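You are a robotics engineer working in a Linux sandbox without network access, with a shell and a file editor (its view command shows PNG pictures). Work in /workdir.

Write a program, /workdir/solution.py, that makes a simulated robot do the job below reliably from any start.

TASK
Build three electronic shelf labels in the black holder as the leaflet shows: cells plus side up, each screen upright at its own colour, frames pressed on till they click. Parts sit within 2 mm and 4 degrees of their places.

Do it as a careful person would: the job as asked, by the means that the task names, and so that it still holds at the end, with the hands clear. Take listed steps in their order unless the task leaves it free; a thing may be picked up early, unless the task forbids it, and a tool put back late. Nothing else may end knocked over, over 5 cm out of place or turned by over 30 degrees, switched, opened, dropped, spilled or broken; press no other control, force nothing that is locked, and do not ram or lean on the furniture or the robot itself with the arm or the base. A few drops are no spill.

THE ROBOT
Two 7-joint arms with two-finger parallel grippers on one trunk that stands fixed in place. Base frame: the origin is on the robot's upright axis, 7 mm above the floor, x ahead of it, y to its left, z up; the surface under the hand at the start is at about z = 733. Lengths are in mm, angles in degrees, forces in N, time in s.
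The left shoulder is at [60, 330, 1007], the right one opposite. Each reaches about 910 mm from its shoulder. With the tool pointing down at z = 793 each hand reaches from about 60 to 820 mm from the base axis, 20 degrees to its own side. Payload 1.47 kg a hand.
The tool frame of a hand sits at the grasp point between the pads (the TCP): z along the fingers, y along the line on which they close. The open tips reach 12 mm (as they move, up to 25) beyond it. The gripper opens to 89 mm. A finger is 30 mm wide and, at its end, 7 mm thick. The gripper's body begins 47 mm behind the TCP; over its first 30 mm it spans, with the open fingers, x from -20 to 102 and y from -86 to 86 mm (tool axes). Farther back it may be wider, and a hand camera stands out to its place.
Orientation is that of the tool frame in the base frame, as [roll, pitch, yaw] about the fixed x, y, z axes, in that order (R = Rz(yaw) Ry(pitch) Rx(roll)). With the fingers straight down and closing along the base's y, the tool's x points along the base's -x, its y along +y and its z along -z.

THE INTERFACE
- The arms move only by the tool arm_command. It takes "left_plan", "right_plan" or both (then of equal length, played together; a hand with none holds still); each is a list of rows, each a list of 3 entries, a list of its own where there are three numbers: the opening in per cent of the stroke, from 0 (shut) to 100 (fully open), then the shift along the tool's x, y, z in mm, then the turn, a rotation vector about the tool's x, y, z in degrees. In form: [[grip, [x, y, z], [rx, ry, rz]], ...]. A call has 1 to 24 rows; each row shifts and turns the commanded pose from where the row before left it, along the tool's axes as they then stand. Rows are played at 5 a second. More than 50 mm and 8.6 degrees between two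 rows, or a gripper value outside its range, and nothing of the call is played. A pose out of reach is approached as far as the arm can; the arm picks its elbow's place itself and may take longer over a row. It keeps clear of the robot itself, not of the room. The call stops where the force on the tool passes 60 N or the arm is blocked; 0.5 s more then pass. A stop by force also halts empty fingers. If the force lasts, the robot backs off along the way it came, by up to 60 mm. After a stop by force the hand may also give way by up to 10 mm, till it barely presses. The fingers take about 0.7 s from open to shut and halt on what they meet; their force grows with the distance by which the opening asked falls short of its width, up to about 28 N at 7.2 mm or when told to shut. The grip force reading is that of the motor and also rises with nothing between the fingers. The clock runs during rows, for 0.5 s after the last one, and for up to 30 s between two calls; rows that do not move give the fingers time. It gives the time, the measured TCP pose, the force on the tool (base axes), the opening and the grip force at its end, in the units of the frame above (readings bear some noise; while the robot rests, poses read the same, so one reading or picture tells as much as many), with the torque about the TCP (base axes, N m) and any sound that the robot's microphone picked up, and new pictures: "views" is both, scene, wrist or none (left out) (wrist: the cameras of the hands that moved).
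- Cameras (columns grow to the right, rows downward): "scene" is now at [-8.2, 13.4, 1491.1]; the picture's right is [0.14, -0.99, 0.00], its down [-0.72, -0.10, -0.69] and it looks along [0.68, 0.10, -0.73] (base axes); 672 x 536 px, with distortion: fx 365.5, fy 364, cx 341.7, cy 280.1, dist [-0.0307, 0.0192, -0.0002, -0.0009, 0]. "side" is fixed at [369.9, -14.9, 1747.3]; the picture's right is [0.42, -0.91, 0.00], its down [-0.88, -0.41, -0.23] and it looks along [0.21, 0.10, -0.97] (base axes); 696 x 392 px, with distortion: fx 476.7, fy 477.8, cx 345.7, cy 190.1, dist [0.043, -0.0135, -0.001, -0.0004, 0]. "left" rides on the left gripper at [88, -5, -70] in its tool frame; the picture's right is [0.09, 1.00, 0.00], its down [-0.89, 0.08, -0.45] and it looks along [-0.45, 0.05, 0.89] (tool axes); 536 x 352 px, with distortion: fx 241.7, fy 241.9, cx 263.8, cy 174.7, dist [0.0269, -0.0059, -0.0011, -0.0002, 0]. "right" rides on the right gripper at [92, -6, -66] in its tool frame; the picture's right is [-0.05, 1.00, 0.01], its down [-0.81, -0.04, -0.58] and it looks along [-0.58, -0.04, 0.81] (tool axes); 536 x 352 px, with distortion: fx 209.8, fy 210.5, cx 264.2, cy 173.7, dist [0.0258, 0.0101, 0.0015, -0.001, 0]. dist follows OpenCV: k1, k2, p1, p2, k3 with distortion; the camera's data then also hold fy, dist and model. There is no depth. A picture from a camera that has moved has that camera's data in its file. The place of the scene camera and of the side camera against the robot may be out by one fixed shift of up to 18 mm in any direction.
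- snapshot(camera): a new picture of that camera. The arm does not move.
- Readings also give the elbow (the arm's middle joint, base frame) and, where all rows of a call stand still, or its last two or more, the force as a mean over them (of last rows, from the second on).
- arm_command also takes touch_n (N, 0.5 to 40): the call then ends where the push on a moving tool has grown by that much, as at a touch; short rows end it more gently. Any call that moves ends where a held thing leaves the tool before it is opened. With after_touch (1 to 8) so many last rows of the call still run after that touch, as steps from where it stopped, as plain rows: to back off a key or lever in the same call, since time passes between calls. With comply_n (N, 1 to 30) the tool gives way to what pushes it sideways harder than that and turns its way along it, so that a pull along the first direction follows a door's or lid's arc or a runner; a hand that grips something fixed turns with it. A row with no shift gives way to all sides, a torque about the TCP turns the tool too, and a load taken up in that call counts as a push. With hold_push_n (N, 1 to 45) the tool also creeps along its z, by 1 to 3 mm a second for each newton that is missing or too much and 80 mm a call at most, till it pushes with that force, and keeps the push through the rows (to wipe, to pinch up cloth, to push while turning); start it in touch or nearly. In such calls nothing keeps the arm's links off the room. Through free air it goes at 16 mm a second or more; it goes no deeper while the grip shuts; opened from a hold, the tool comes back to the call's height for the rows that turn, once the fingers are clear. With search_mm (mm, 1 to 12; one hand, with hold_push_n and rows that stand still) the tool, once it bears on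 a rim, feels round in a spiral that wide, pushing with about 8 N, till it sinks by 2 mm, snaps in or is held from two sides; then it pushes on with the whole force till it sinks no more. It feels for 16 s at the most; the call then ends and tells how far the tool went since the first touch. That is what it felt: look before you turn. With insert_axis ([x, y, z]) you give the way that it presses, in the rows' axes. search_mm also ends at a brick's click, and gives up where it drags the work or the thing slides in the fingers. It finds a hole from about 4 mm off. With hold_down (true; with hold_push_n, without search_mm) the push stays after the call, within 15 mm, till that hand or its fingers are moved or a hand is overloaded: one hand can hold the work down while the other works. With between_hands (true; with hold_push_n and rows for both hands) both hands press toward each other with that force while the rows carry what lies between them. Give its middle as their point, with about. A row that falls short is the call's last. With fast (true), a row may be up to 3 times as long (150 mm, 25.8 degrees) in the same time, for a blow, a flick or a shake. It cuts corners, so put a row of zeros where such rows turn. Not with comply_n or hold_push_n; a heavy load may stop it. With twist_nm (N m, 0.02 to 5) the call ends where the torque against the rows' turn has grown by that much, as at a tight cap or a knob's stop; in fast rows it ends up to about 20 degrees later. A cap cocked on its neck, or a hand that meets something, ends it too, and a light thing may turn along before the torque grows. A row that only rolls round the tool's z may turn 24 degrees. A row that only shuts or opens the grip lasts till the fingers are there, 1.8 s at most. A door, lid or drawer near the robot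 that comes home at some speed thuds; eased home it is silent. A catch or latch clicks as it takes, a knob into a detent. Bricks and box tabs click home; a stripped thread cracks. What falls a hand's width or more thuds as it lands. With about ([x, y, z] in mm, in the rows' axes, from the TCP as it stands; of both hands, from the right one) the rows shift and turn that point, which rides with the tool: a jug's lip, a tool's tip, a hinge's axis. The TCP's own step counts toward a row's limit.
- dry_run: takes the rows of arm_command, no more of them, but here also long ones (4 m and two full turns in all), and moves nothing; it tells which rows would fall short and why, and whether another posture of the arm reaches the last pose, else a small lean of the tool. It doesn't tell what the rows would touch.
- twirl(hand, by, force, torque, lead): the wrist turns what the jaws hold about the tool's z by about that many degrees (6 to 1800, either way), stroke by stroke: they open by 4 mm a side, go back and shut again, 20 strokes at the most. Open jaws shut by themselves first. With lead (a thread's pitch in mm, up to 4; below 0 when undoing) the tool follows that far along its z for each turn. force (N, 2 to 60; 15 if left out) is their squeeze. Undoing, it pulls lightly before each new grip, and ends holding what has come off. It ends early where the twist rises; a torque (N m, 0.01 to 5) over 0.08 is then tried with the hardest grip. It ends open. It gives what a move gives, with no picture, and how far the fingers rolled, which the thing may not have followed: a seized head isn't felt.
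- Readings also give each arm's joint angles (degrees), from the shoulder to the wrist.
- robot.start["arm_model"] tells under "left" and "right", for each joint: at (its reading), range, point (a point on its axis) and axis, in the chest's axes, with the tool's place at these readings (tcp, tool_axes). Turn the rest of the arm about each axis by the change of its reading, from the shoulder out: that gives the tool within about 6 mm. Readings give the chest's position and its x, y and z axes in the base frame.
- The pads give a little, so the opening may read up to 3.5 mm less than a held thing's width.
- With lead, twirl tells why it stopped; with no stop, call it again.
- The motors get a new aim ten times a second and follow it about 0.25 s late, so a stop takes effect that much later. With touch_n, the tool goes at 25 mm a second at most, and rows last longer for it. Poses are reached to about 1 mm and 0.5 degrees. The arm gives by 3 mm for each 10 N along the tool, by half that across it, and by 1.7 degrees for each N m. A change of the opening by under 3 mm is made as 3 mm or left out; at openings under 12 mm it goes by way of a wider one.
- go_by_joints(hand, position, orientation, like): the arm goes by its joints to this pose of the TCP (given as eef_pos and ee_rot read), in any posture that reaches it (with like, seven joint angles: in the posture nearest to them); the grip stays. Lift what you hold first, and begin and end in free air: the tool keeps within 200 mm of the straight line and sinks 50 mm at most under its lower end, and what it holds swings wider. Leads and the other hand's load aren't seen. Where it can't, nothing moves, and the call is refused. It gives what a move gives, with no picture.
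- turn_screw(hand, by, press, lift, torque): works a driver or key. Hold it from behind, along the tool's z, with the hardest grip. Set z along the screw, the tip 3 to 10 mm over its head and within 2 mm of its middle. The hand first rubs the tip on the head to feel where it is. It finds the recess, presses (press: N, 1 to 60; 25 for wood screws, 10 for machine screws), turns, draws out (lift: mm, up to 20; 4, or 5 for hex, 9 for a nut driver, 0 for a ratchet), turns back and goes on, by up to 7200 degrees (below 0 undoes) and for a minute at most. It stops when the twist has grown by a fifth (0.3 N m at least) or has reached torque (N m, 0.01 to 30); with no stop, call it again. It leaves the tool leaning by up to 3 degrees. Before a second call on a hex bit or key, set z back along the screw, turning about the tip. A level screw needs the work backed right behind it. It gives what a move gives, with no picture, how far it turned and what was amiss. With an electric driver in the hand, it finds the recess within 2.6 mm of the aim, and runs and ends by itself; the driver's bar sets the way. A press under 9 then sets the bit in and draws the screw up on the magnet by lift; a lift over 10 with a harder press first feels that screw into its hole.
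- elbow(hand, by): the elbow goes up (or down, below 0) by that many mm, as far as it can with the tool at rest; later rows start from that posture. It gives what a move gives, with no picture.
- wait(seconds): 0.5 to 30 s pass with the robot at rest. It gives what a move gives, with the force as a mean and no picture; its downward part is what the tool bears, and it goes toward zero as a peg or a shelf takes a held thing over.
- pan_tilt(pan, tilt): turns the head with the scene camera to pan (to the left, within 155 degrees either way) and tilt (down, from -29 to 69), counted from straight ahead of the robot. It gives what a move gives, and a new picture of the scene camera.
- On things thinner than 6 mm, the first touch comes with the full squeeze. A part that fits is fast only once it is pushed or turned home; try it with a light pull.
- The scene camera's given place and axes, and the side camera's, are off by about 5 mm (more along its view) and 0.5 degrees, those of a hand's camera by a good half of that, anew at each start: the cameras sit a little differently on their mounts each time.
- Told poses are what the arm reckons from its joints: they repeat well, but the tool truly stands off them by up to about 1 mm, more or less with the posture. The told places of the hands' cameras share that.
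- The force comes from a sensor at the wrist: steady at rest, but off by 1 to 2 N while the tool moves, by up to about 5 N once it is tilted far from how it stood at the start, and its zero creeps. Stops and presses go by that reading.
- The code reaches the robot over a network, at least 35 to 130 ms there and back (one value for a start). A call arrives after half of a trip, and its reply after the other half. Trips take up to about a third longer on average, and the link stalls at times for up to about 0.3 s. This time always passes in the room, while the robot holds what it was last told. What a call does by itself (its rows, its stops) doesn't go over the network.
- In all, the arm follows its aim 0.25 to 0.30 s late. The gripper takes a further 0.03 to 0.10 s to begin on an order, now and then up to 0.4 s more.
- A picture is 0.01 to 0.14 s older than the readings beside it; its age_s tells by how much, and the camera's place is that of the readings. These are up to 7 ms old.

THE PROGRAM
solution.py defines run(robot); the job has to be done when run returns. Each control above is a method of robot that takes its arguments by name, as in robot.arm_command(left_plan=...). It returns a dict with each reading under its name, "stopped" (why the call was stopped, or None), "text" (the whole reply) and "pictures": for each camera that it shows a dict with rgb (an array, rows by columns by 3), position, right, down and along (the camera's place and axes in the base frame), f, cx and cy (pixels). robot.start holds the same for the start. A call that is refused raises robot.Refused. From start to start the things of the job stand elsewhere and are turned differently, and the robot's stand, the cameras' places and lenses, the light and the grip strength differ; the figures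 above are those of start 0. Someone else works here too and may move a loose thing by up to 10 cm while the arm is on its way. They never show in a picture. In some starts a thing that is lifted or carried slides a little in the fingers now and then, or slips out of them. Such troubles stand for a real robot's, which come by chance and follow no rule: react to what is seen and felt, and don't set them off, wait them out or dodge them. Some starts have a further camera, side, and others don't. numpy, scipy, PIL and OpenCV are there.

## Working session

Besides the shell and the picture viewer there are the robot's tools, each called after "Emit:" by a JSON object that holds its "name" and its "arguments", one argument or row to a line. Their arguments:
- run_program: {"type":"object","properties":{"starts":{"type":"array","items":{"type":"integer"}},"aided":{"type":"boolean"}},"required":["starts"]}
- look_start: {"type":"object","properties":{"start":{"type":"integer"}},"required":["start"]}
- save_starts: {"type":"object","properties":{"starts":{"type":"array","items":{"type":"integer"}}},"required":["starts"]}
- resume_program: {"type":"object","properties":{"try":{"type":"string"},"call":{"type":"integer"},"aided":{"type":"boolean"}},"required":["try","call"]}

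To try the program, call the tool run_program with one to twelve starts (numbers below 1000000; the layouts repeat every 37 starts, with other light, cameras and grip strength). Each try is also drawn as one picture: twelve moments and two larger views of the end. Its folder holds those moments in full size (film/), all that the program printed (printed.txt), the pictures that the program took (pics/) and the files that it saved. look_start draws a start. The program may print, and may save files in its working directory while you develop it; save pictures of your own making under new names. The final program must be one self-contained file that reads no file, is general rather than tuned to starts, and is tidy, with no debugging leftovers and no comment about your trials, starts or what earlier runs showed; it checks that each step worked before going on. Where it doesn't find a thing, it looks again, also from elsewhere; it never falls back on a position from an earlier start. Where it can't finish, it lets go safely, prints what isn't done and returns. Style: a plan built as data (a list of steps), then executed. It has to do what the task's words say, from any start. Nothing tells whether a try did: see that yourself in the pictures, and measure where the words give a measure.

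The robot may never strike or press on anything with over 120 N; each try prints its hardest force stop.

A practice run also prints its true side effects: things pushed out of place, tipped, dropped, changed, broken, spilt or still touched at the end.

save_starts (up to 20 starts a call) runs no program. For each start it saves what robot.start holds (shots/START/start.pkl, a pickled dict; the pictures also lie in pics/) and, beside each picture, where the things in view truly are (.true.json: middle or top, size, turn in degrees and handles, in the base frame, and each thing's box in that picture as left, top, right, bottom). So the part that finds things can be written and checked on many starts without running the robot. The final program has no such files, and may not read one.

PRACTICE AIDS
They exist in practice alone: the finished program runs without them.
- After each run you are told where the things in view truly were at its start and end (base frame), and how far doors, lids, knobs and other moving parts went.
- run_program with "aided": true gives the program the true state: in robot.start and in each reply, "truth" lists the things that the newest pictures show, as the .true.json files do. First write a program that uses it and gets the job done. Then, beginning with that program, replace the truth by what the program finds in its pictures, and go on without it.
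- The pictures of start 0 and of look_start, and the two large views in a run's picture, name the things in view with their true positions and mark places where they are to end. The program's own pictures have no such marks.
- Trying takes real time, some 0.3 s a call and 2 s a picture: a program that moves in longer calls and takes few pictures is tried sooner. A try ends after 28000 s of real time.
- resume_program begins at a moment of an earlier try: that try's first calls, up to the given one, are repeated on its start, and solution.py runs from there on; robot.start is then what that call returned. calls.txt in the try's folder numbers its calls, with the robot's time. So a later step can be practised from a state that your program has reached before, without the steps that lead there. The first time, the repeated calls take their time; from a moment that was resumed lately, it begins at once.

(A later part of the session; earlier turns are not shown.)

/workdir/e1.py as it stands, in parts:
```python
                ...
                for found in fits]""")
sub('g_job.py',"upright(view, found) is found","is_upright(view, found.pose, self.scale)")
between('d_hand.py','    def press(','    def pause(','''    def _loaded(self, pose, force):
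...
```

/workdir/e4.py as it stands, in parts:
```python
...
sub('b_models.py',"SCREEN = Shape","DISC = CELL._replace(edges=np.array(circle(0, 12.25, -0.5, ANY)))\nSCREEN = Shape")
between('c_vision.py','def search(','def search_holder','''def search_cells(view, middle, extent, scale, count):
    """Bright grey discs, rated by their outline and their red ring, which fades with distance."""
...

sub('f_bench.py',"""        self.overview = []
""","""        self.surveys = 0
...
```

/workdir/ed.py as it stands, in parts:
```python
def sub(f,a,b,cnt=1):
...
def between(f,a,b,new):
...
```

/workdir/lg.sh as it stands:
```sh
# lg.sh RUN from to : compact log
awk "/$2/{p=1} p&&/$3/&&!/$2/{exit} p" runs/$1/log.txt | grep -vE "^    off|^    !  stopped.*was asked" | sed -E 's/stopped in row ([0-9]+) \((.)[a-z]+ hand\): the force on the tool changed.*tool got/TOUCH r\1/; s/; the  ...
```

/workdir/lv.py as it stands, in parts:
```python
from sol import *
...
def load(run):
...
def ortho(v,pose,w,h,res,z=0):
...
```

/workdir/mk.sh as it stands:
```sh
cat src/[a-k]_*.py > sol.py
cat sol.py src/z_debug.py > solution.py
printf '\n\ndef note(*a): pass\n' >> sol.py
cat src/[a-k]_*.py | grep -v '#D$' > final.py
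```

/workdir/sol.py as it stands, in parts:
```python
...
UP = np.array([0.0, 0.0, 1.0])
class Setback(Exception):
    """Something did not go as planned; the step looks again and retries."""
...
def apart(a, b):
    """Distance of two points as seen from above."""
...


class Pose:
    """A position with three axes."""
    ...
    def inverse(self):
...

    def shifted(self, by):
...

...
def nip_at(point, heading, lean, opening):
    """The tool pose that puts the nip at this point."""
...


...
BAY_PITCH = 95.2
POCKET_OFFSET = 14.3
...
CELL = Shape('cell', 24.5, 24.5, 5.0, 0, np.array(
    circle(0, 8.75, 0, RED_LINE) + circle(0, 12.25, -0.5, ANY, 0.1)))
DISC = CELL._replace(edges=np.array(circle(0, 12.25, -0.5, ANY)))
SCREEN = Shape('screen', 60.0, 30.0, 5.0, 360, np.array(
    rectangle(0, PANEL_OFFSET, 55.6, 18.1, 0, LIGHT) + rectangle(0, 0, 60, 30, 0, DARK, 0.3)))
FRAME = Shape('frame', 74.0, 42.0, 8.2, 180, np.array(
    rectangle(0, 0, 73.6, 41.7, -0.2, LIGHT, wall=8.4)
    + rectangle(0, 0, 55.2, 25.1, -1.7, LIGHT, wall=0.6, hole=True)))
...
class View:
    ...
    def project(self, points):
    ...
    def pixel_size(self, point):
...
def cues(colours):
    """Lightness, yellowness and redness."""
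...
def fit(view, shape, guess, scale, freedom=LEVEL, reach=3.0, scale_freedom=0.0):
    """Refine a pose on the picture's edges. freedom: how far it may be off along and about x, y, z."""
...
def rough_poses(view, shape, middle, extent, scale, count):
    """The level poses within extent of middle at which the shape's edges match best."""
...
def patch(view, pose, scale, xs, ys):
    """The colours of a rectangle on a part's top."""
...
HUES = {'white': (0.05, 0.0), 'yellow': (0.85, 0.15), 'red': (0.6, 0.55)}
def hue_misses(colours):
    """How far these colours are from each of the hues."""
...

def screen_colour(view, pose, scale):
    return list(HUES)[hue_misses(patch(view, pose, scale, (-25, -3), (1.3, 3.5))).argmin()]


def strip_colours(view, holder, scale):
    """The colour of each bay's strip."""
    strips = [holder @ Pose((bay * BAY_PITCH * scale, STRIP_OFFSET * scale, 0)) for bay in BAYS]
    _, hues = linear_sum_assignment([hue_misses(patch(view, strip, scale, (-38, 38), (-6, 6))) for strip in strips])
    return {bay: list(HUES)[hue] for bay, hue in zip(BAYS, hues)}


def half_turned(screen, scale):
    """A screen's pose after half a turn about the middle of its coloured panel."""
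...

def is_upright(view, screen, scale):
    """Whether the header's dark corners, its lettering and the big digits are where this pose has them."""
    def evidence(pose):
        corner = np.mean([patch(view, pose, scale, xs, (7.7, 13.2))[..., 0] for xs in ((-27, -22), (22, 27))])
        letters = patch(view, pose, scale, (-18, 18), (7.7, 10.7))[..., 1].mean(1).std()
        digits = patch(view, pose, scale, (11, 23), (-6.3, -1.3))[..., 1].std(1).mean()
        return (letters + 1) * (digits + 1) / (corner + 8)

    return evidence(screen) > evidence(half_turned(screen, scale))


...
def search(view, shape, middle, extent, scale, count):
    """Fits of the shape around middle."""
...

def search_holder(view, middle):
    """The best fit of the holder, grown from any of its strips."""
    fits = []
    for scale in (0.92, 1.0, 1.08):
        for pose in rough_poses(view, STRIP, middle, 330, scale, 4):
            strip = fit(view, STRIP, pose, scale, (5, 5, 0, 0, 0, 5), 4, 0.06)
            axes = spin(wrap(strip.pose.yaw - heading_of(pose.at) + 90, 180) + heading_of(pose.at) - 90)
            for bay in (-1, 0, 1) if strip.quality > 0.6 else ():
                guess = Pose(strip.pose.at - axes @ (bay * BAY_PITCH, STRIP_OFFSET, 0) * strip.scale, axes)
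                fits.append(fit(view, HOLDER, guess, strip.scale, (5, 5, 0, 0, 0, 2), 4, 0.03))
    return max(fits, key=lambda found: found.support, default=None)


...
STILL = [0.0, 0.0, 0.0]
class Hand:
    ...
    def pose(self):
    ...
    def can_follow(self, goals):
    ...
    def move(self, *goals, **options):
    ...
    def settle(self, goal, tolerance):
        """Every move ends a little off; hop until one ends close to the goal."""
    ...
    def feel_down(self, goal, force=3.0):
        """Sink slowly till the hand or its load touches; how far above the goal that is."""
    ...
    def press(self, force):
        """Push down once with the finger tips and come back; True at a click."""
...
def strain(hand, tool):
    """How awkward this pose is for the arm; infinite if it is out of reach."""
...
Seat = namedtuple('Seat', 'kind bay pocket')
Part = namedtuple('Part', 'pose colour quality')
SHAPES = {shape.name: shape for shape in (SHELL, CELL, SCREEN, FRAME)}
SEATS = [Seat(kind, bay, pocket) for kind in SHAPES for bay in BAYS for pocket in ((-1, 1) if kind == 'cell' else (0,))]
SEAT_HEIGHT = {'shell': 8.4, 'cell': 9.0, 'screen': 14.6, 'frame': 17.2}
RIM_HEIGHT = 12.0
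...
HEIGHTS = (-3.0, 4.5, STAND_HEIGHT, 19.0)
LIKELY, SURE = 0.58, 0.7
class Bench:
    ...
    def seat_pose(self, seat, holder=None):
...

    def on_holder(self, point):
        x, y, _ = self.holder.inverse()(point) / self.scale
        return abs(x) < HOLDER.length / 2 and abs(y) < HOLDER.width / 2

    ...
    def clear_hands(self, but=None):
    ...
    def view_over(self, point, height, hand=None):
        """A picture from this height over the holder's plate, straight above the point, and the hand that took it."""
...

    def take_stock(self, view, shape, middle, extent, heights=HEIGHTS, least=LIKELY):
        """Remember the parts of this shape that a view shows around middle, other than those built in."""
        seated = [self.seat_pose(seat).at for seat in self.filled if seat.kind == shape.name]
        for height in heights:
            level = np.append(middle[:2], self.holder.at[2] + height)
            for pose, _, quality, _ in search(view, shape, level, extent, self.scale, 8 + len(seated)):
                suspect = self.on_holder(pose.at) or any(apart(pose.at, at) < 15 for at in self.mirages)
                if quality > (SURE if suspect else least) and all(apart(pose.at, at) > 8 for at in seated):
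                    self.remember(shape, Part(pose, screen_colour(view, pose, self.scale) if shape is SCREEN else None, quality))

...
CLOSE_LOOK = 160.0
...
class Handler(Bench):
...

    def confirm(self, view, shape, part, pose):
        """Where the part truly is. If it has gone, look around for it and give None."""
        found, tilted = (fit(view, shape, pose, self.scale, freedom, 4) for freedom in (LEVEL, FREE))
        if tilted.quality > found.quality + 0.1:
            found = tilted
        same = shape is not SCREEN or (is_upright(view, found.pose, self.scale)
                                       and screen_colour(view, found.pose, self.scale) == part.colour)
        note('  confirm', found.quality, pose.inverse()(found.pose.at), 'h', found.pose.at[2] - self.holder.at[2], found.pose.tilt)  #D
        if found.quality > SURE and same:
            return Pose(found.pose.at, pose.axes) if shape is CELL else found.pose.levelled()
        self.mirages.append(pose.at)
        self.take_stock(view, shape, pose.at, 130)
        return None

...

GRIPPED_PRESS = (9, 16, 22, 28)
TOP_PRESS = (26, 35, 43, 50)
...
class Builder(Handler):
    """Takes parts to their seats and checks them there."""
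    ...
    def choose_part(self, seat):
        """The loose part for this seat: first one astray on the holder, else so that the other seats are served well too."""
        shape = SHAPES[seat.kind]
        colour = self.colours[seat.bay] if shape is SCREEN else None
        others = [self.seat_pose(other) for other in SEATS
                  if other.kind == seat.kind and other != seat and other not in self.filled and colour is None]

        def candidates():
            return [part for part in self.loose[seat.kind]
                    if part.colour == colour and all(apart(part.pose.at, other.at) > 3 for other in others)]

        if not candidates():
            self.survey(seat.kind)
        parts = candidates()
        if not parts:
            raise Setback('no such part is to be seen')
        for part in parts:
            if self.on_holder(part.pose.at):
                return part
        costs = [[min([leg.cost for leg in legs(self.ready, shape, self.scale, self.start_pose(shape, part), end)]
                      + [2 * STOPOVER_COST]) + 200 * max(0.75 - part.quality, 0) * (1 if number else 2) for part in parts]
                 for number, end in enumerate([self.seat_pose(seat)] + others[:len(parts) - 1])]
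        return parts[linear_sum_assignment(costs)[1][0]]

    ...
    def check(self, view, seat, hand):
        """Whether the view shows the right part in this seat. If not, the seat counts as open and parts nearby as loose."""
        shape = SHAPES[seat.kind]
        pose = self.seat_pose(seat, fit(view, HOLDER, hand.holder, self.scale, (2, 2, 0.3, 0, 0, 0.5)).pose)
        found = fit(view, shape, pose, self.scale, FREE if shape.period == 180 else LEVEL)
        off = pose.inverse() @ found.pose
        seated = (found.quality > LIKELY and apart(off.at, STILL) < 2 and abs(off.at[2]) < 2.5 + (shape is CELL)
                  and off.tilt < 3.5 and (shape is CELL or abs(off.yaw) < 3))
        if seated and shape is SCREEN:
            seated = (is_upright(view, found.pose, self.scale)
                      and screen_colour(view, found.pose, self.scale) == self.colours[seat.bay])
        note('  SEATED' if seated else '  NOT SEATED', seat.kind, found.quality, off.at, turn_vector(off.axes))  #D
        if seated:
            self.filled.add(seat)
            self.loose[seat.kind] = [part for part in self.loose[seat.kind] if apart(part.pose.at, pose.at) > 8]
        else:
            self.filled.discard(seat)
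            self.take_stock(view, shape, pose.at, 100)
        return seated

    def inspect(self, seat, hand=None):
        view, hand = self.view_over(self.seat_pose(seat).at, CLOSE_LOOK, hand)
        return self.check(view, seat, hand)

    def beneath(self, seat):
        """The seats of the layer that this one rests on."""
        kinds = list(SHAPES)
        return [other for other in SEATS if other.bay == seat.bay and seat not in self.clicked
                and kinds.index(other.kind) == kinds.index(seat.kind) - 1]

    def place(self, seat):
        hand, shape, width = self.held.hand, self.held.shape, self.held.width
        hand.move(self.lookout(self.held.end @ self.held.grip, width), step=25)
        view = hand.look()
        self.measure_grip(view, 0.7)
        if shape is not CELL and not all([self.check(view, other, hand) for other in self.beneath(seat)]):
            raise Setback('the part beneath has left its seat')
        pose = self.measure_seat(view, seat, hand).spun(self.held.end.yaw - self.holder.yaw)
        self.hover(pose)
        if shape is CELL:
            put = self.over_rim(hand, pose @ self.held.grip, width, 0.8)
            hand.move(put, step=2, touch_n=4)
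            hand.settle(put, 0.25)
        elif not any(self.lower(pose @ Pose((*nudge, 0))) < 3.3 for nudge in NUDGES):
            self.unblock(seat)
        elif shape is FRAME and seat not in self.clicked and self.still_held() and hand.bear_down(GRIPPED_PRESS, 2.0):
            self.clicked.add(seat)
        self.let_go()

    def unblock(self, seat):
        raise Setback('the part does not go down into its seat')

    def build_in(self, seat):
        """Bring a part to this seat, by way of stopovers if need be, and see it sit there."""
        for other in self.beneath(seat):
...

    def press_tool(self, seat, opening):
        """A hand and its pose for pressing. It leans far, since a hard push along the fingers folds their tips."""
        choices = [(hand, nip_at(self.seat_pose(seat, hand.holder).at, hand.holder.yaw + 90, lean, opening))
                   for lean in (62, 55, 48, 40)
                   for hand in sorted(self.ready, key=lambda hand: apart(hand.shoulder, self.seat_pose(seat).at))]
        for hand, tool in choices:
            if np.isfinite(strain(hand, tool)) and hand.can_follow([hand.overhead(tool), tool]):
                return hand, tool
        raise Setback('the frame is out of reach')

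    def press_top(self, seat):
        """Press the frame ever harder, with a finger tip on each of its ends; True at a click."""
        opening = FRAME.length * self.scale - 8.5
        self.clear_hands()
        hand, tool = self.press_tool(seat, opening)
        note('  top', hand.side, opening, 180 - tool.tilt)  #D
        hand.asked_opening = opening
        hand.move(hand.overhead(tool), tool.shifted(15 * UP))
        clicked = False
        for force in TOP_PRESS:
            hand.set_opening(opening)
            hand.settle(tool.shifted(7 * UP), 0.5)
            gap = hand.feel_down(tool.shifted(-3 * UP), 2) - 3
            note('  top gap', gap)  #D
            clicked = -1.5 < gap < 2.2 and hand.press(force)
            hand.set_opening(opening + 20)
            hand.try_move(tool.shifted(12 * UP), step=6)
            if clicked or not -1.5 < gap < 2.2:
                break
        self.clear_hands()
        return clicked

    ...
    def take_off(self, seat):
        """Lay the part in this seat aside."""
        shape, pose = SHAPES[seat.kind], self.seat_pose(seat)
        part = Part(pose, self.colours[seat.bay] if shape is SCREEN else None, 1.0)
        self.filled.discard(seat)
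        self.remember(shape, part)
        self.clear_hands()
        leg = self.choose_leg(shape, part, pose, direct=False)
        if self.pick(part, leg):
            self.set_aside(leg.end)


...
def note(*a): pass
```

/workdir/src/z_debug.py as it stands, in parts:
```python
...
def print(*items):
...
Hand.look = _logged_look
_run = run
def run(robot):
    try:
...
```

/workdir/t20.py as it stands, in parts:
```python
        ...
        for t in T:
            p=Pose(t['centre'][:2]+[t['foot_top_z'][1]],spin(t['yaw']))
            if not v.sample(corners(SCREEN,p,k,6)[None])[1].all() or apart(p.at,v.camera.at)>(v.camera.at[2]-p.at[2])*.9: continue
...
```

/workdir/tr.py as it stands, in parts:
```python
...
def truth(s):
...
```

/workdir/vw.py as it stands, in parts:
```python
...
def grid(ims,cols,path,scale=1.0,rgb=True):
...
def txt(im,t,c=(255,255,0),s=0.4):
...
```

```bash
cd /workdir && sh lg.sh $(ls -t runs | head -1) "view" "zzz" 170 | sed -E 's/[(),]//g; s/ 76/ /g'
```

```text
 [view 0] view_over 450.50
 T start [174 3 8 147 3 5 87 4 2 60 4 1 1 4 0 -26 2 0]
cell -1 -1 gap 0.54 [-0.3 0.1 0. ]
 T touched [174 2 8 147 3 5 147 3 5 87 4 2 60 4 1 1 4 0 -26 2 0]
 press 4 [-0.5 -0.4 1.5] [-0.8 0.3 0. ] 0.00
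 T pressed [174 1 0 147 3 5 87 4 2 60 4 1 1 4 0 -26 2 0]
 gap after -0.86 0.00
 press 8 [0.1 0.1 0.5] [-0.4 0.3 0. ] 0.00
 T pressed [174 1 0 147 3 5 87 4 2 60 4 1 1 4 0 -26 2 0]
 gap after -0.86 0.00
 press 14 [-0.2 -0.1 0.6] [-0.5 0.2 -0.2] 0.00
 T pressed [174 1 0 147 3 5 87 4 2 60 4 1 1 4 0 -26 2 0]
 gap after -0.96 0.00
 press 20 [-0.4 0.4 0.6] [-0.6 0.4 -0.1] 0.00
 T pressed [174 1 0 147 3 5 87 4 2 60 4 1 1 4 0 -26 2 0]
 gap after -0.86 0.00
cell 0 -1 gap 1.64 [-0.3 0.3 0. ]
 T touched [174 1 0 147 3 5 87 4 4 60 4 1 1 4 0 -26 2 0]
 press 4 [0.3 -0.4 1.9] [-0.3 0.3 -0.2] 0.00
 T pressed [174 1 0 147 3 5 87 3 8 60 4 1 1 4 0 -26 2 0]
 gap after 0.94 0.00
 press 8 [0. 0.1 1. ] [-0.3 0.4 -0.1] 0.00
 T pressed [174 1 0 147 3 5 87 1 0 60 4 1 1 4 0 -26 2 0]
 gap after -0.76 0.00
 press 14 [-0.2 0. 0.8] [-0.2 0.2 0.1] 0.00
 T pressed [174 1 0 147 3 5 87 1 0 60 4 1 1 4 0 -26 2 0]
 gap after -0.76 0.00
 press 20 [0.1 0.5 0.4] [-0.3 0.3 0. ] 0.00
 T pressed [174 1 0 147 3 5 87 1 0 60 4 1 1 4 0 -26 2 0]
 gap after -0.96 0.00
cell 0 1 gap 1.74 [-0.4 0.3 0.6]
 T touched [174 1 0 147 3 5 87 1 0 60 4 0 1 4 0 -26 2 0]
 press 4 [-0.2 0.1 0.5] [-0.6 0.5 0. ] 0.00
 T pressed [174 1 0 147 3 5 87 1 0 60 4 1 1 4 0 -26 2 0]
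 gap after 1.74 0.00
 press 8 [-0.2 0. 0.4] [-0.9 0.3 -0.1] 0.00
 T pressed [174 1 0 147 3 5 87 1 0 60 2 7 1 4 0 -26 2 0]
 gap after 0.04 0.00
 press 14 [0.2 -0.3 0.7] [-0.5 0.2 0. ] 0.00
 T pressed [174 1 0 147 3 5 87 1 0 60 1 0 1 4 0 -26 2 0]
 gap after -1.06 0.00
 press 20 [-0.7 0. 1.1] [-0.4 0.4 0.2] 0.00
 T pressed [174 1 0 147 3 5 87 1 0 60 1 0 1 4 0 -26 2 0]
 gap after -1.06 0.00
cell 1 -1 gap 1.74 [-0.6 0.2 1.1]
 T touched [174 1 0 147 3 5 87 1 0 60 1 0 1 4 0 -26 2 0]
 press 4 [-0.1 1.1 1.1] [-0.4 0.3 0. ] 0.00
 T pressed [174 1 0 147 3 5 87 1 0 60 1 0 1 3 5 -26 2 0]
 gap after 1.14 0.00
 press 8 [0.1 0.2 1.1] [-0.6 0.5 0.4] 0.00
 T pressed [174 1 0 147 3 5 87 1 0 60 1 0 1 2 7 -26 2 0]
 gap after 0.24 0.00
 press 14 [-0.1 0.3 0.4] [-0.6 0.7 -0.2] 0.00
 T pressed [174 1 0 147 3 5 87 1 0 60 1 0 1 1 0 -26 2 0]
 gap after -0.96 0.00
 press 20 [-0.6 0.4 0.8] [-0.5 0.4 0. ] 0.00
 T pressed [174 1 0 147 3 5 87 1 0 60 1 0 1 1 0 -26 2 0]
 gap after -0.86 0.00
cell 1 1 gap -0.26 [-0.7 0.6 0.6]
 T touched [174 1 0 147 3 5 87 1 0 60 1 0 1 1 0 -26 2 0]
 press 4 [0.1 0. -0.4] [-0.6 0.6 0. ] 0.00
 T pressed [174 1 0 147 3 5 87 1 0 60 1 0 1 1 0 -26 1 0]
 gap after -0.86 0.00
 press 8 [-0.6 -0.1 0.6] [-0.4 0.4 0.1] 0.00
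 T pressed [174 1 0 147 3 5 87 1 0 60 1 0 0 1 0 -26 1 0]
 gap after -1.06 0.00
 press 14 [-0.4 0.3 0.4] [-0.2 0.2 -0.1] 0.00
 T pressed [174 1 0 147 3 5 87 1 0 60 1 0 0 1 0 -26 1 0]
 gap after -0.76 0.00
 press 20 [-0.4 0. 0.4] [-0.5 0.4 0.1] 0.00
 T pressed [174 1 0 147 3 5 87 1 0 60 1 0 0 1 0 -27 1 0]
 gap after -1.16 0.00
 [view 1] view_over 582.50
 T end [174 1 0 147 3 5 87 1 0 60 1 0 0 1 0 -27 1 0]
```

```bash
cd /workdir && sh mk.sh && nproc && cat tr.py vw.py && cat > t30.py <<'E'
import os
os.environ['OMP_NUM_THREADS']=os.environ['OPENBLAS_NUM_THREADS']='1'
from lv import *
from multiprocessing import Pool
cv2.setNumThreads(1)
def job(run):
    V=load(run);out=[]
    ov=[i for i,(t,v) in enumerate(V) if v.ctx.get('holder') and t not in('calibrate','find_holder')]
    rs=np.random.RandomState(1)
    pickd=ov[:5:2]+list(rs.choice(ov[5:],14,replace=False))
    for i in pickd:
        t,v=V[i];H=Pose(*v.ctx['holder']);k=v.ctx['scale']
        far=v.camera.at[2]-H.at[2]>260
        d=v.camera.axes[:,2];mid=v.camera.at+d*(H.at[2]-v.camera.at[2])/d[2]
        for sh in SHAPES.values():
            for h in HEIGHTS:
                for f in search(v,sh,np.append(mid[:2],H.at[2]+h),290 if far else 130,k,8):
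                    if f.quality>0.55: out.append((run,i,t,far,sh.name,h,f.pose.at,f.pose.axes,f.quality,f.support))
    return out
runs=sorted(os.path.basename(r) for r in glob.glob('runs/028_*')+glob.glob('runs/033_*'))
with Pool(os.cpu_count()) as p: R=sum(p.map(job,runs,1),[])
pickle.dump(R,open('dets.pkl','wb'));print(len(R))
E
time timeout 570 python t30.py
```

```text
2
import json,glob,pickle,numpy as np
def truth(s):
    T=[]
    for f in sorted(glob.glob(f'shots/{s}/pics/*.true.json')):
        for t in json.load(open(f))['things']:
            if not any(t['name']==u['name'] and t.get('centre',t.get('top'))==u.get('centre',u.get('top')) for u in T): T.append(t)
    return T
def start(s): return pickle.load(open(f'shots/{s}/start.pkl','rb'))
import cv2,numpy as np,pickle
def grid(ims,cols,path,scale=1.0,rgb=True):
    ims=[i if i.ndim==3 else np.dstack([i]*3) for i in ims]
    ims=[np.clip(i,0,255).astype(np.uint8) for i in ims]
    if scale!=1: ims=[cv2.resize(i,None,fx=scale,fy=scale,interpolation=cv2.INTER_CUBIC if scale>1 else cv2.INTER_AREA) for i in ims]
    h=max(i.shape[0] for i in ims);w=max(i.shape[1] for i in ims)
    rows=(len(ims)+cols-1)//cols
    G=np.zeros((rows*h,cols*w,3),np.uint8)
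    for k,i in enumerate(ims): G[k//cols*h:k//cols*h+i.shape[0],k%cols*w:k%cols*w+i.shape[1]]=i
    cv2.imwrite(path,G[...,::-1] if rgb else G)
def txt(im,t,c=(255,255,0),s=0.4):
    im=np.ascontiguousarray(np.clip(im,0,255).astype(np.uint8)).copy()
    if im.ndim==2: im=np.dstack([im]*3)
    cv2.putText(im,t,(2,11),0,s,c,1,cv2.LINE_AA); return im
6327
real	7m19.864s
user	14m4.843s
sys	0m4.418s
```

```bash
cd /workdir && cat > t31.py <<'E'
from lv import *
from tr import truth
R=pickle.load(open('dets.pkl','rb'))
D=[];cur=None
for run,i,t,far,kind,h,at,ax,q,s in R:
    if run!=cur: cur=run;V=load(run);T=truth(int(run.split('start')[1]));seen={}
    v=V[i][1];H=Pose(*v.ctx['holder']);k=v.ctx['scale'];p=Pose(at,ax)
    C=[np.array([*x['centre'][:2],x['foot_top_z'][1]-(3.6 if kind=='shell' else 0)]) for x in T if x['name'].endswith(kind) and 'centre' in x]
    S=[H(np.array([x.bay*BAY_PITCH+x.pocket*POCKET_OFFSET,0,SEAT_HEIGHT[kind]])*k) for x in SEATS if x.kind==kind and 'seat' in v.ctx and SEATS.index(x)<=SEATS.index(Seat(*v.ctx['seat']))-(t!='view_over')]
    px=lambda c:np.linalg.norm(v.project(c)-v.project(at))*v.pixel_size(c)
    lab,dz='F',0
    for L,Cs in(('T',C),('S',S)):
        for c in Cs:
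            if px(c)<4: lab,dz=L,at[2]-c[2]
    if 'grip' in v.ctx and t in('place','hover') and px((v.tool@Pose(*v.ctx['grip']).inverse()).at)<30: continue
    D.append(dict(run=run,i=i,far=far,kind=kind,h=h,p=(at,ax),q=q,s=s,lab=lab,dz=dz,z=at[2]-H.at[2],k=k,H=v.ctx['holder'],im=ortho(v,p,100*k,64*k,0.8*k).astype(np.uint8) ))
pickle.dump(D,open('dets2.pkl','wb'))
for kind in SHAPES:
  for far in(1,0):
    best={}
    for d in D:
        if d['kind']==kind and d['far']==far:
            key=(d['run'],d['i'],d['lab'],*np.round(d['p'][0][:2]/25)) 
            if key not in best or d['q']>best[key]['q']: best[key]=d
    for L in 'TSF':
        X=np.array([(d['q'],d['s'],d['dz'],d['z']) for d in best.values() if d['lab']==L])
        if len(X): print(kind,far,L,len(X),'q',np.percentile(X[:,0],[5,25,50,95,100]),'dz',np.percentile(X[:,2],[5,50,95]).round(1),'z',np.percentile(X[:,3],[5,50,95]).round())
E
python t31.py && cat > t32.py <<'E'
from lv import *
D=pickle.load(open('dets2.pkl','rb'));ims=[]
for kind in SHAPES:
    best={}
    for d in D:
        if d['kind']==kind and d['lab']=='F':
            key=(d['run'],*np.round(d['p'][0][:2]/40))
            if key not in best or d['q']>best[key]['q']: best[key]=d
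    L=sorted(best.values(),key=lambda d:-d['q'])
    L=[d for d in L if d['q']>0.6];L=[L[int(j)] for j in np.linspace(0,len(L)-1,22)]
    ims+=[txt(d['im'],'%.2f %.2f z%d'%(d['q'],d['s'],d['z'])) for d in L]
grid(ims,11,'v/a.png')
E
python t32.py
```

```text
shell 1 T 68 q [0.74 0.8  0.84 0.93 0.93] dz [-1.1  1.2  4.2] z [-1.  2.  5.]
shell 1 S 10 q [0.57 0.6  0.62 0.89 0.95] dz [-3.8  0.4  9.5] z [ 4.  9. 18.]
shell 1 F 8 q [0.56 0.56 0.57 0.59 0.59] dz [0. 0. 0.] z [-10.  -5.  14.]
shell 0 T 10 q [0.68 0.82 0.85 0.91 0.92] dz [-0.4  0.6  1.3] z [0. 1. 1.]
shell 0 S 60 q [0.56 0.59 0.75 0.94 0.96] dz [-0.8  0.   9.2] z [ 7.  8. 18.]
shell 0 F 31 q [0.55 0.56 0.6  0.86 0.98] dz [0. 0. 0.] z [-9.  8. 21.]
cell 1 T 165 q [0.66 0.77 0.88 0.94 0.97] dz [-13.8  -0.2   7.6] z [-3. 12. 19.]
cell 1 S 14 q [0.66 0.77 0.8  0.85 0.85] dz [-11.9  -4.4   9.7] z [-3.  5. 19.]
cell 1 F 6 q [0.55 0.56 0.57 0.62 0.62] dz [0. 0. 0.] z [ 4.  8. 17.]
cell 0 T 50 q [0.61 0.75 0.87 0.98 0.98] dz [-5.1 -0.5  6.2] z [ 8. 12. 19.]
cell 0 S 151 q [0.58 0.72 0.81 0.97 0.99] dz [-4.9 -2.2  3.3] z [ 4.  6. 12.]
cell 0 F 25 q [0.58 0.8  0.89 0.98 0.99] dz [0. 0. 0.] z [ 4.  5. 11.]
screen 1 T 123 q [0.67 0.78 0.93 0.98 0.99] dz [-9.  -0.5  2.5] z [ 3. 11. 15.]
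screen 1 S 6 q [0.62 0.64 0.68 0.75 0.75] dz [-13.7   8.2  11. ] z [ 1. 22. 25.]
screen 1 F 295 q [0.57 0.72 0.77 0.84 0.89] dz [0. 0. 0.] z [-23.  -6.  15.]
screen 0 T 60 q [0.81 0.95 0.98 0.99 1.  ] dz [-4.7 -0.5  0.4] z [ 7. 12. 13.]
screen 0 S 56 q [0.66 0.78 0.83 0.97 0.98] dz [-9.7  0.7  4.2] z [ 5. 15. 19.]
screen 0 F 740 q [0.56 0.62 0.71 0.88 0.99] dz [0. 0. 0.] z [-29.   1.  25.]
frame 1 T 96 q [0.61 0.75 0.8  0.96 0.98] dz [-11.   -1.5   1.8] z [-11.  -1.   2.]
frame 1 S 4 q [0.74 0.74 0.77 0.85 0.86] dz [1.3 2.  3. ] z [18. 19. 20.]
frame 1 F 67 q [0.56 0.56 0.58 0.72 0.73] dz [0. 0. 0.] z [-8.  0. 17.]
frame 0 T 40 q [0.58 0.67 0.76 0.94 0.99] dz [-2.7 -0.5  1.6] z [-2. -0.  1.]
frame 0 S 12 q [0.64 0.72 0.75 0.83 0.88] dz [-2.2 -0.   2.5] z [14. 17. 20.]
frame 0 F 160 q [0.55 0.58 0.61 0.78 0.88] dz [0. 0. 0.] z [-7.  9. 21.]
```

View /workdir/v/a.png

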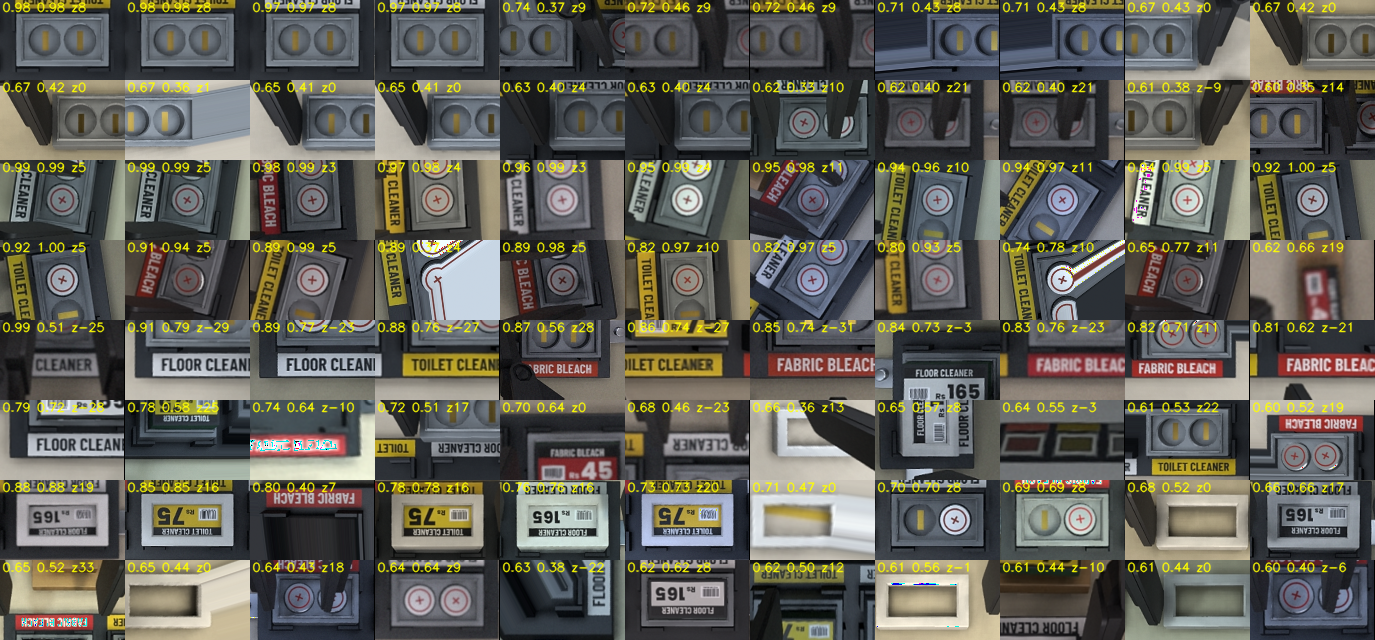

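```bash
cd /workdir && python - <<'E'
from lv import *
D=pickle.load(open('dets2.pkl','rb'))
for d in D:
    if d['kind']=='screen' and d['lab']=='F' and abs(d['q']-.84)<.006 and abs(d['s']-.73)<.006 and -4<d['z']<=-3: print(d['run'],d['i']);r=d
V=load(r['run']);t,v=V[r['i']];print(t,v.ctx.get('seat'))
grid([v.rgb],1,'v/a.png',1.6)
E
```

```text
028_start7 88
set_down ('screen', 0, 0)
```

View /workdir/v/a.png

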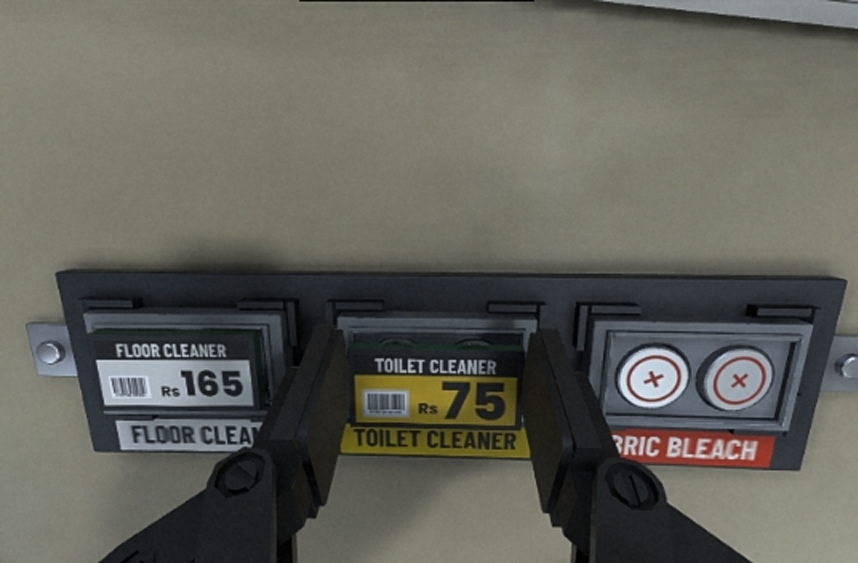

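```bash
cd /workdir && cat > t33.py <<'E'
from lv import *
D=pickle.load(open('dets2.pkl','rb'));cur=None
for d in D:
    if d['run']!=cur: cur=d['run'];V=load(cur)
    v=V[d['i']][1];p=Pose(*d['p']);k=d['k']
    m=lambda xs,ys,c=0:patch(v,p,k,xs,ys)[...,c]
    if d['kind']=='screen':
        P=m((-25,-3),(1.3,3.5));cl,cr=m((-27,-22),(7.7,13.2)).mean(),m((22,27),(7.7,13.2)).mean()
        L=m((-18,18),(7.7,10.7));
        d['f']=[max(cl,cr)/P.mean(),(L.mean()-max(cl,cr))/P.mean(),P.mean(1).std()/P.mean(),L.mean(1).std()/P.mean()]
    if d['kind']=='frame':
        B=[m((-30,30),ys,1).mean() for ys in((-19,-15),(15,19))]
        d['f']=[min(B)/np.percentile(v.rgb[...,1],99),min(B),0,0]
pickle.dump(D,open('dets2.pkl','wb'))
for kind in('screen','frame'):
  for far in(1,0):
    for L in 'TSF':
        X=np.array([d['f']+[d['s']] for d in D if d['kind']==kind and d['far']==far and d['lab']==L and d['q']>.62 and -8<d['z']<32 and abs(d['dz'])<7])
        if len(X): print(kind,far,L,len(X),*[np.percentile(X[:,j],[0,3,50,97,100]) for j in ((0,1,2,4) if kind=='screen' else (0,1,4))])
E
python t33.py | sed -E 's/ +/ /g'
```

```text
screen 1 T 354 [0.19 0.19 0.28 0.44 0.45] [0.33 0.35 0.43 0.62 0.64] [0. 0. 0.01 0.04 0.05] [0.37 0.59 0.81 0.89 0.91]
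screen 1 S 2 [0.33 0.33 0.33 0.33 0.33] [0.57 0.57 0.57 0.57 0.57] [0.03 0.03 0.03 0.03 0.03] [0.59 0.59 0.6 0.6 0.6 ]
screen 1 F 440 [0.18 0.24 0.4 0.73 1.18] [-0.47 -0.3 -0.03 0.01 0.08] [0. 0.01 0.03 0.23 0.47] [0.36 0.51 0.67 0.76 0.77]
screen 0 T 154 [0.16 0.18 0.24 1.13 1.4 ] [-0.35 -0.18 0.46 0.72 1.59] [0. 0. 0.01 0.65 0.78] [0.33 0.37 0.85 0.92 0.92]
screen 0 S 148 [0.18 0.19 0.27 0.51 0.73] [-0.04 0.09 0.43 0.62 0.64] [0. 0. 0.01 0.02 0.03] [0.47 0.5 0.77 0.85 0.86]
screen 0 F 476 [0.13 0.21 0.96 2.84 4.79] [-2.45 -0.79 -0.07 0.5 0.81] [0. 0.01 0.05 0.59 0.75] [0.25 0.28 0.57 0.74 0.8 ]
frame 1 T 306 [0.81 0.86 1. 1.07 1.08] [147.08 164.7 212.75 254.79 255.13] [0.36 0.53 0.79 0.96 0.97]
frame 1 S 11 [0.91 0.91 0.92 0.94 0.94] [197.15 197.19 204.4 219.21 219.22] [0.71 0.72 0.73 0.8 0.8 ]
frame 1 F 23 [0.45 0.47 0.93 1.01 1.02] [114.4 120.28 203.14 232.35 232.51] [0.47 0.47 0.72 0.73 0.73]
frame 0 T 109 [0.3 0.41 0.91 0.98 1. ] [ 65.04 94.82 187.92 240.21 254.36] [0.27 0.34 0.75 0.96 0.99]
frame 0 S 22 [0.79 0.82 0.94 1. 1. ] [152.4 155.69 170.92 254.36 254.36] [0.48 0.5 0.77 0.88 0.88]
frame 0 F 118 [0.19 0.29 0.61 0.99 0.99] [ 34.85 43.15 115.73 211.22 244.95] [0.26 0.27 0.68 0.87 0.88]
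```

```bash
cd /workdir && python - <<'E'
from ed import *
between('c_vision.py','def is_upright','def search_holder','''def looks_right(view, shape, pose, scale):
    """Whether the top is a cell's grey, a frame's white, or a screen's with its lettered header at the far side."""
    def shade(xs, ys):
        return patch(view, pose, scale, xs, ys).mean((0, 1))

    if shape is CELL:
        _, yellow, red = cues(shade((-7, 7), (-7, 7)))
        return abs(yellow) < 0.33 and abs(red) < 0.25
    if shape is FRAME:
        return min(shade((-30, 30), ys)[1] for ys in ((-19, -15), (15, 19))) > 0.72 * np.percentile(view.rgb[..., 1], 99)
    if shape is SCREEN:
        panel, letters = shade((-25, -3), (1.3, 3.5))[0], shade((-18, 18), (7.7, 10.7))[0]
        corner = max(shade(xs, (7.7, 13.2))[0] for xs in ((-27, -22), (22, 27)))
        return corner < 0.65 * panel and letters > corner + 0.18 * panel
    return True


def search_cells(view, middle, extent, scale, count):
    """Discs, rated by their outline and their red ring, which fades with distance."""
    fits = []
    for pose in rough_poses(view, CELL, middle, extent, scale, count) + rough_poses(view, DISC, middle, extent, scale, count):
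        ring, disc = (fit(view, shape, pose, scale, (2, 2, 1, 0, 0, 0), 2) for shape in (CELL, DISC))
        fits.append(max(ring, disc, key=lambda found: found.quality)._replace(quality=(ring.quality + disc.quality) / 2))
    return fits


def search(view, shape, middle, extent, scale, count):
    """Fits of the shape around middle."""
    if shape is CELL:
        fits = search_cells(view, middle, extent, scale, count + 4)
    else:
        fits = [fit(view, shape, pose, scale, (5, 5, 12, 0, 0, 5))
                for pose in rough_poses(view, shape, middle, extent, scale, count)]
    if shape is SCREEN:
        fits += [fit(view, shape, half_turned(found.pose, scale), scale) for found in fits]
    return [found for found in fits if found.support > 0.45 and looks_right(view, shape, found.pose, scale)]


''')
sub('f_bench.py',"SEAT_HEIGHT = {'shell': 8.4, 'cell': 9.0, 'screen': 14.6, 'frame': 17.2}","SEAT_HEIGHT = {'shell': 8.4, 'cell': 8.1, 'screen': 13.6, 'frame': 17.2}")
sub('f_bench.py',"""                if quality > (SURE if suspect else least) and all(apart(pose.at, at) > 8 for at in seated):
""","""                if (quality > (SURE if suspect else LIKELY) and abs(pose.at[2] - level[2]) < 14
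                        and pose.at[2] > self.table_height - 3 and all(apart(pose.at, at) > 8 for at in seated)):
""")
sub('f_bench.py',"heights=HEIGHTS, least=LIKELY):","heights=HEIGHTS):")
sub('g_job.py',"""        same = shape is not SCREEN or (is_upright(view, found.pose, self.scale)
                                       and screen_colour(view, found.pose, self.scale) == part.colour)
""","")
sub('g_job.py',"if found.quality > SURE and same:","if found.quality > SURE and self.shows(view, shape, found.pose, part.colour):")
sub('g_job.py',"    def confirm(self","""    def shows(self, view, shape, pose, colour):
        return looks_right(view, shape, pose, self.scale) and colour_of(view, shape, pose, self.scale) == colour

    def confirm(self""")
between('c_vision.py','def screen_colour','def strip_colours','''def colour_of(view, shape, pose, scale):
    """A screen's colour; other parts have none."""
    return list(HUES)[hue_misses(patch(view, pose, scale, (-25, -3), (1.3, 3.5))).argmin()] if shape is SCREEN else None


''')
sub('f_bench.py',"screen_colour(view, pose, self.scale) if shape is SCREEN else None","colour_of(view, shape, pose, self.scale)")
sub('f_bench.py',"    def on_holder(","""    def colour_for(self, seat):
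        return self.colours[seat.bay] if seat.kind == 'screen' else None

    def on_holder(""")
sub('g_job.py',"""        shape = SHAPES[seat.kind]
        colour = self.colours[seat.bay] if shape is SCREEN else None
""","""        shape, colour = SHAPES[seat.kind], self.colour_for(seat)
""")
sub('g_job.py',"part = Part(pose, self.colours[seat.bay] if shape is SCREEN else None, 1.0)","part = Part(pose, self.colour_for(seat), 1.0)")
between('g_job.py',"        seated = (found.quality","        note('  SEATED'","""        seated = (found.quality > LIKELY and apart(off.at, STILL) < 2 and abs(off.at[2]) < (2.5 if shape.period == 180 else 5)
                  and off.tilt < 3.5 and (shape is CELL or abs(off.yaw) < 3)
                  and self.shows(view, shape, found.pose, self.colour_for(seat)))
""")
between('g_job.py',"    def inspect(","    def beneath(",'''    def inspect(self, seat, hand=None):
        """Whether the part sits in its seat: by sight, and for the inner parts by touch too."""
        view, hand = self.view_over(self.seat_pose(seat).at, CLOSE_LOOK, hand)
        if self.check(view, seat, hand) and seat.kind in TAMPING:
            self.filled.discard(seat)
            if self.tamp(seat, hand):
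                self.filled.add(seat)
            else:
                self.take_stock(view, SHAPES[seat.kind], self.seat_pose(seat).at, 30)
        return seat in self.filled

    def tamp(self, seat, hand):
        """Press a part ever harder with the shut finger tips; True once it is felt to be down in its seat."""
        hand, tool = self.press_tool(seat, 0, product([hand] + self.ready, (30, 40, 20)))
        self.clear_hands(but=hand)
        hand.asked_opening = 0
        hand.move(tool.shifted(40 * UP), tool.shifted(9 * UP))
        hand.settle(tool.shifted(9 * UP), 1.0)
        gap = hand.feel_down(tool.shifted(-3 * UP), 2) - 3
        gaps = [gap]  #D
        for force in TAMPING[seat.kind]:
            if gap > 4:
                break
            hand.press(force)
            hand.move(tool.shifted(5 * UP))
            gap = hand.feel_down(tool.shifted(-3 * UP), 2) - 3
            gaps.append(gap)  #D
            if gap < 0.35:
                break
        hand.move(tool.shifted(25 * UP))
        note('  TAMP', seat.kind, hand.side, 180 - tool.tilt, np.array(gaps))  #D
        return gap < 1.2

''')
sub('g_job.py',"GRIPPED_PRESS =","TAMPING = {'cell': (15, 24, 34, 46), 'screen': (5, 10)}\nGRIPPED_PRESS =")
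between('g_job.py',"    def press_tool(","    def press_top(",'''    def press_tool(self, seat, opening, choices):
        """The first of these (hand, lean) choices that reaches the top of the seated part: the hand and its pose."""
        for hand, lean in choices:
            tool = nip_at(self.seat_pose(seat, hand.holder).at, hand.holder.yaw + 90, lean, opening)
            if np.isfinite(strain(hand, tool)) and hand.can_follow([tool.shifted(40 * UP), tool]):
                return hand, tool
        raise Setback('the part cannot be reached for pressing')

''')
sub('g_job.py','''        """Press the frame ever harder, with a finger tip on each of its ends; True at a click."""
''','''        """Press the frame ever harder, with a finger tip on each of its ends; True at a click.

        The hand leans far, since a hard push along open fingers folds their tips.
        """
''')
sub('g_job.py',"        hand, tool = self.press_tool(seat, opening)\n","""        hands = sorted(self.ready, key=lambda hand: apart(hand.shoulder, self.seat_pose(seat).at))
        hand, tool = self.press_tool(seat, opening, [(hand, lean) for lean in (62, 55, 48, 40) for hand in hands])
""")
sub('z_debug.py',"_run = run\n","""_check = Builder.check
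def _logged_check(self, view, seat, hand):
    r = _check(self, view, seat, hand)
    if 'truth' in hand.robot.start and sys._getframe(1).f_code.co_name != 'x':
        T = hand.robot.snapshot(camera=hand.side).get('truth') or []
        c = self.seat_pose(Seat('shell', seat.bay, 0))
        note('     T', *['%s%s t%s' % (t['name'].split()[-1][:2], (self.holder.inverse()(t['centre']) - (seat.bay * BAY_PITCH * self.scale, 0, 0)).round(1), t.get('tilt')) for t in T if 'centre' in t and apart(t['centre'], c.at) < 25 and t['name'].split()[-1] in SHAPES])
    return r
Builder.check = _logged_check
_run = run
""")
E
sh mk.sh && grep -n "is_upright\|screen_colour" sol.py; python -c "import sol"; sh lg.sh 033_start9 "fit a frame in label 2" "fit a frame in label 3" 120 | grep -E "leg|confirm" | head -12; grep "seen" runs/033_start9/log.txt | cut -c1-250
```

```text
 leg right cost 1.92 lean 20.00 twist 148.52 [379. -284.17 757.71] [632.33 -293.74 774.41]
 confirm 0.88 [0.77 -0.8 -0.47] h -0.34 0.00
 confirm 0.54 [1.23 2.69 7.59] h 7.25 0.00
 leg right cost 1.93 lean 20.00 twist 148.81 [380.34 -284.28 756.74] [632.33 -293.74 774.41]
 confirm 0.90 [-0.05 0.47 0.42] h -0.41 0.00
 confirm 0.42 [0.15 -2.5 -0.27] h -0.69 0.00
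 leg right cost 1.93 lean 20.00 twist 148.60 [380.19 -284.11 756.6 ] [632.33 -293.74 774.41]
 confirm 0.88 [0.14 0.43 0.69] h -0.29 0.00
 confirm 0.54 [1.51 2.72 7.59] h 7.30 0.00
 leg right cost 1.93 lean 20.00 twist 148.72 [380.35 -284.03 756.57] [632.33 -293.74 774.41]
 confirm 0.92 [-0.24 0.48 0.47] h -0.53 0.00
 confirm 0.55 [1.86 2.71 7.74] h 7.21 0.00
shell seen [(415.0, -247.0, '', 0.94), (487.0, -57.0, '', 0.93), (559.0, 21.0, '', 0.93)]
cell seen [(468.0, -468.0, '', 0.93), (761.0, -109.0, '', 0.93), (815.0, -131.0, '', 0.92), (584.0, -479.0, '', 0.92), (522.0, -475.0, '', 0.91), (705.0, -89.0, '', 0.91)]
screen seen [(603.0, -102.0, 'white', 0.97), (516.0, -277.0, 'yellow', 0.96), (601.0, -287.0, 'yellow', 0.8), (616.0, -265.0, 'yellow', 0.79), (666.0, -186.0, 'white', 0.79), (564.0, -187.0, 'red', 0.79), (564.0, -341.0, 'red', 0.77), (649.0, -209.0,
frame seen [(334.0, -326.0, '', 0.96), (439.0, -359.0, '', 0.95), (271.0, -405.0, '', 0.82)]
frame seen [(564.0, -355.0, '', 0.88), (271.0, -405.0, '', 0.79)]
frame seen [(697.0, -215.0, '', 0.77), (271.0, -408.0, '', 0.75)]
frame seen [(273.0, -405.0, '', 0.93), (636.0, -304.0, '', 0.76), (702.0, -210.0, '', 0.76)]
frame seen [(272.0, -405.0, '', 0.82)]
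frame seen [(274.0, -406.0, '', 0.75), (696.0, -216.0, '', 0.71)]
frame seen [(273.0, -406.0, '', 0.86), (698.0, -211.0, '', 0.76), (644.0, -295.0, '', 0.76)]
frame seen [(274.0, -405.0, '', 0.83), (561.0, -354.0, '', 0.77)]
frame seen [(274.0, -405.0, '', 0.75)]
frame seen [(273.0, -406.0, '', 0.84), (689.0, -230.0, '', 0.77), (641.0, -301.0, '', 0.74)]
frame seen [(274.0, -406.0, '', 0.92), (568.0, -362.0, '', 0.79)]
frame seen [(565.0, -356.0, '', 0.79), (270.0, -405.0, '', 0.77)]
frame seen [(270.0, -408.0, '', 0.78), (635.0, -313.0, '', 0.77), (691.0, -229.0, '', 0.76)]
frame seen [(274.0, -406.0, '', 0.93), (690.0, -215.0, '', 0.84), (577.0, -374.0, '', 0.72)]
frame seen [(563.0, -354.0, '', 0.87), (271.0, -405.0, '', 0.8)]
frame seen [(646.0, -291.0, '', 0.83), (686.0, -222.0, '', 0.79), (270.0, -409.0, '', 0.76)]
```

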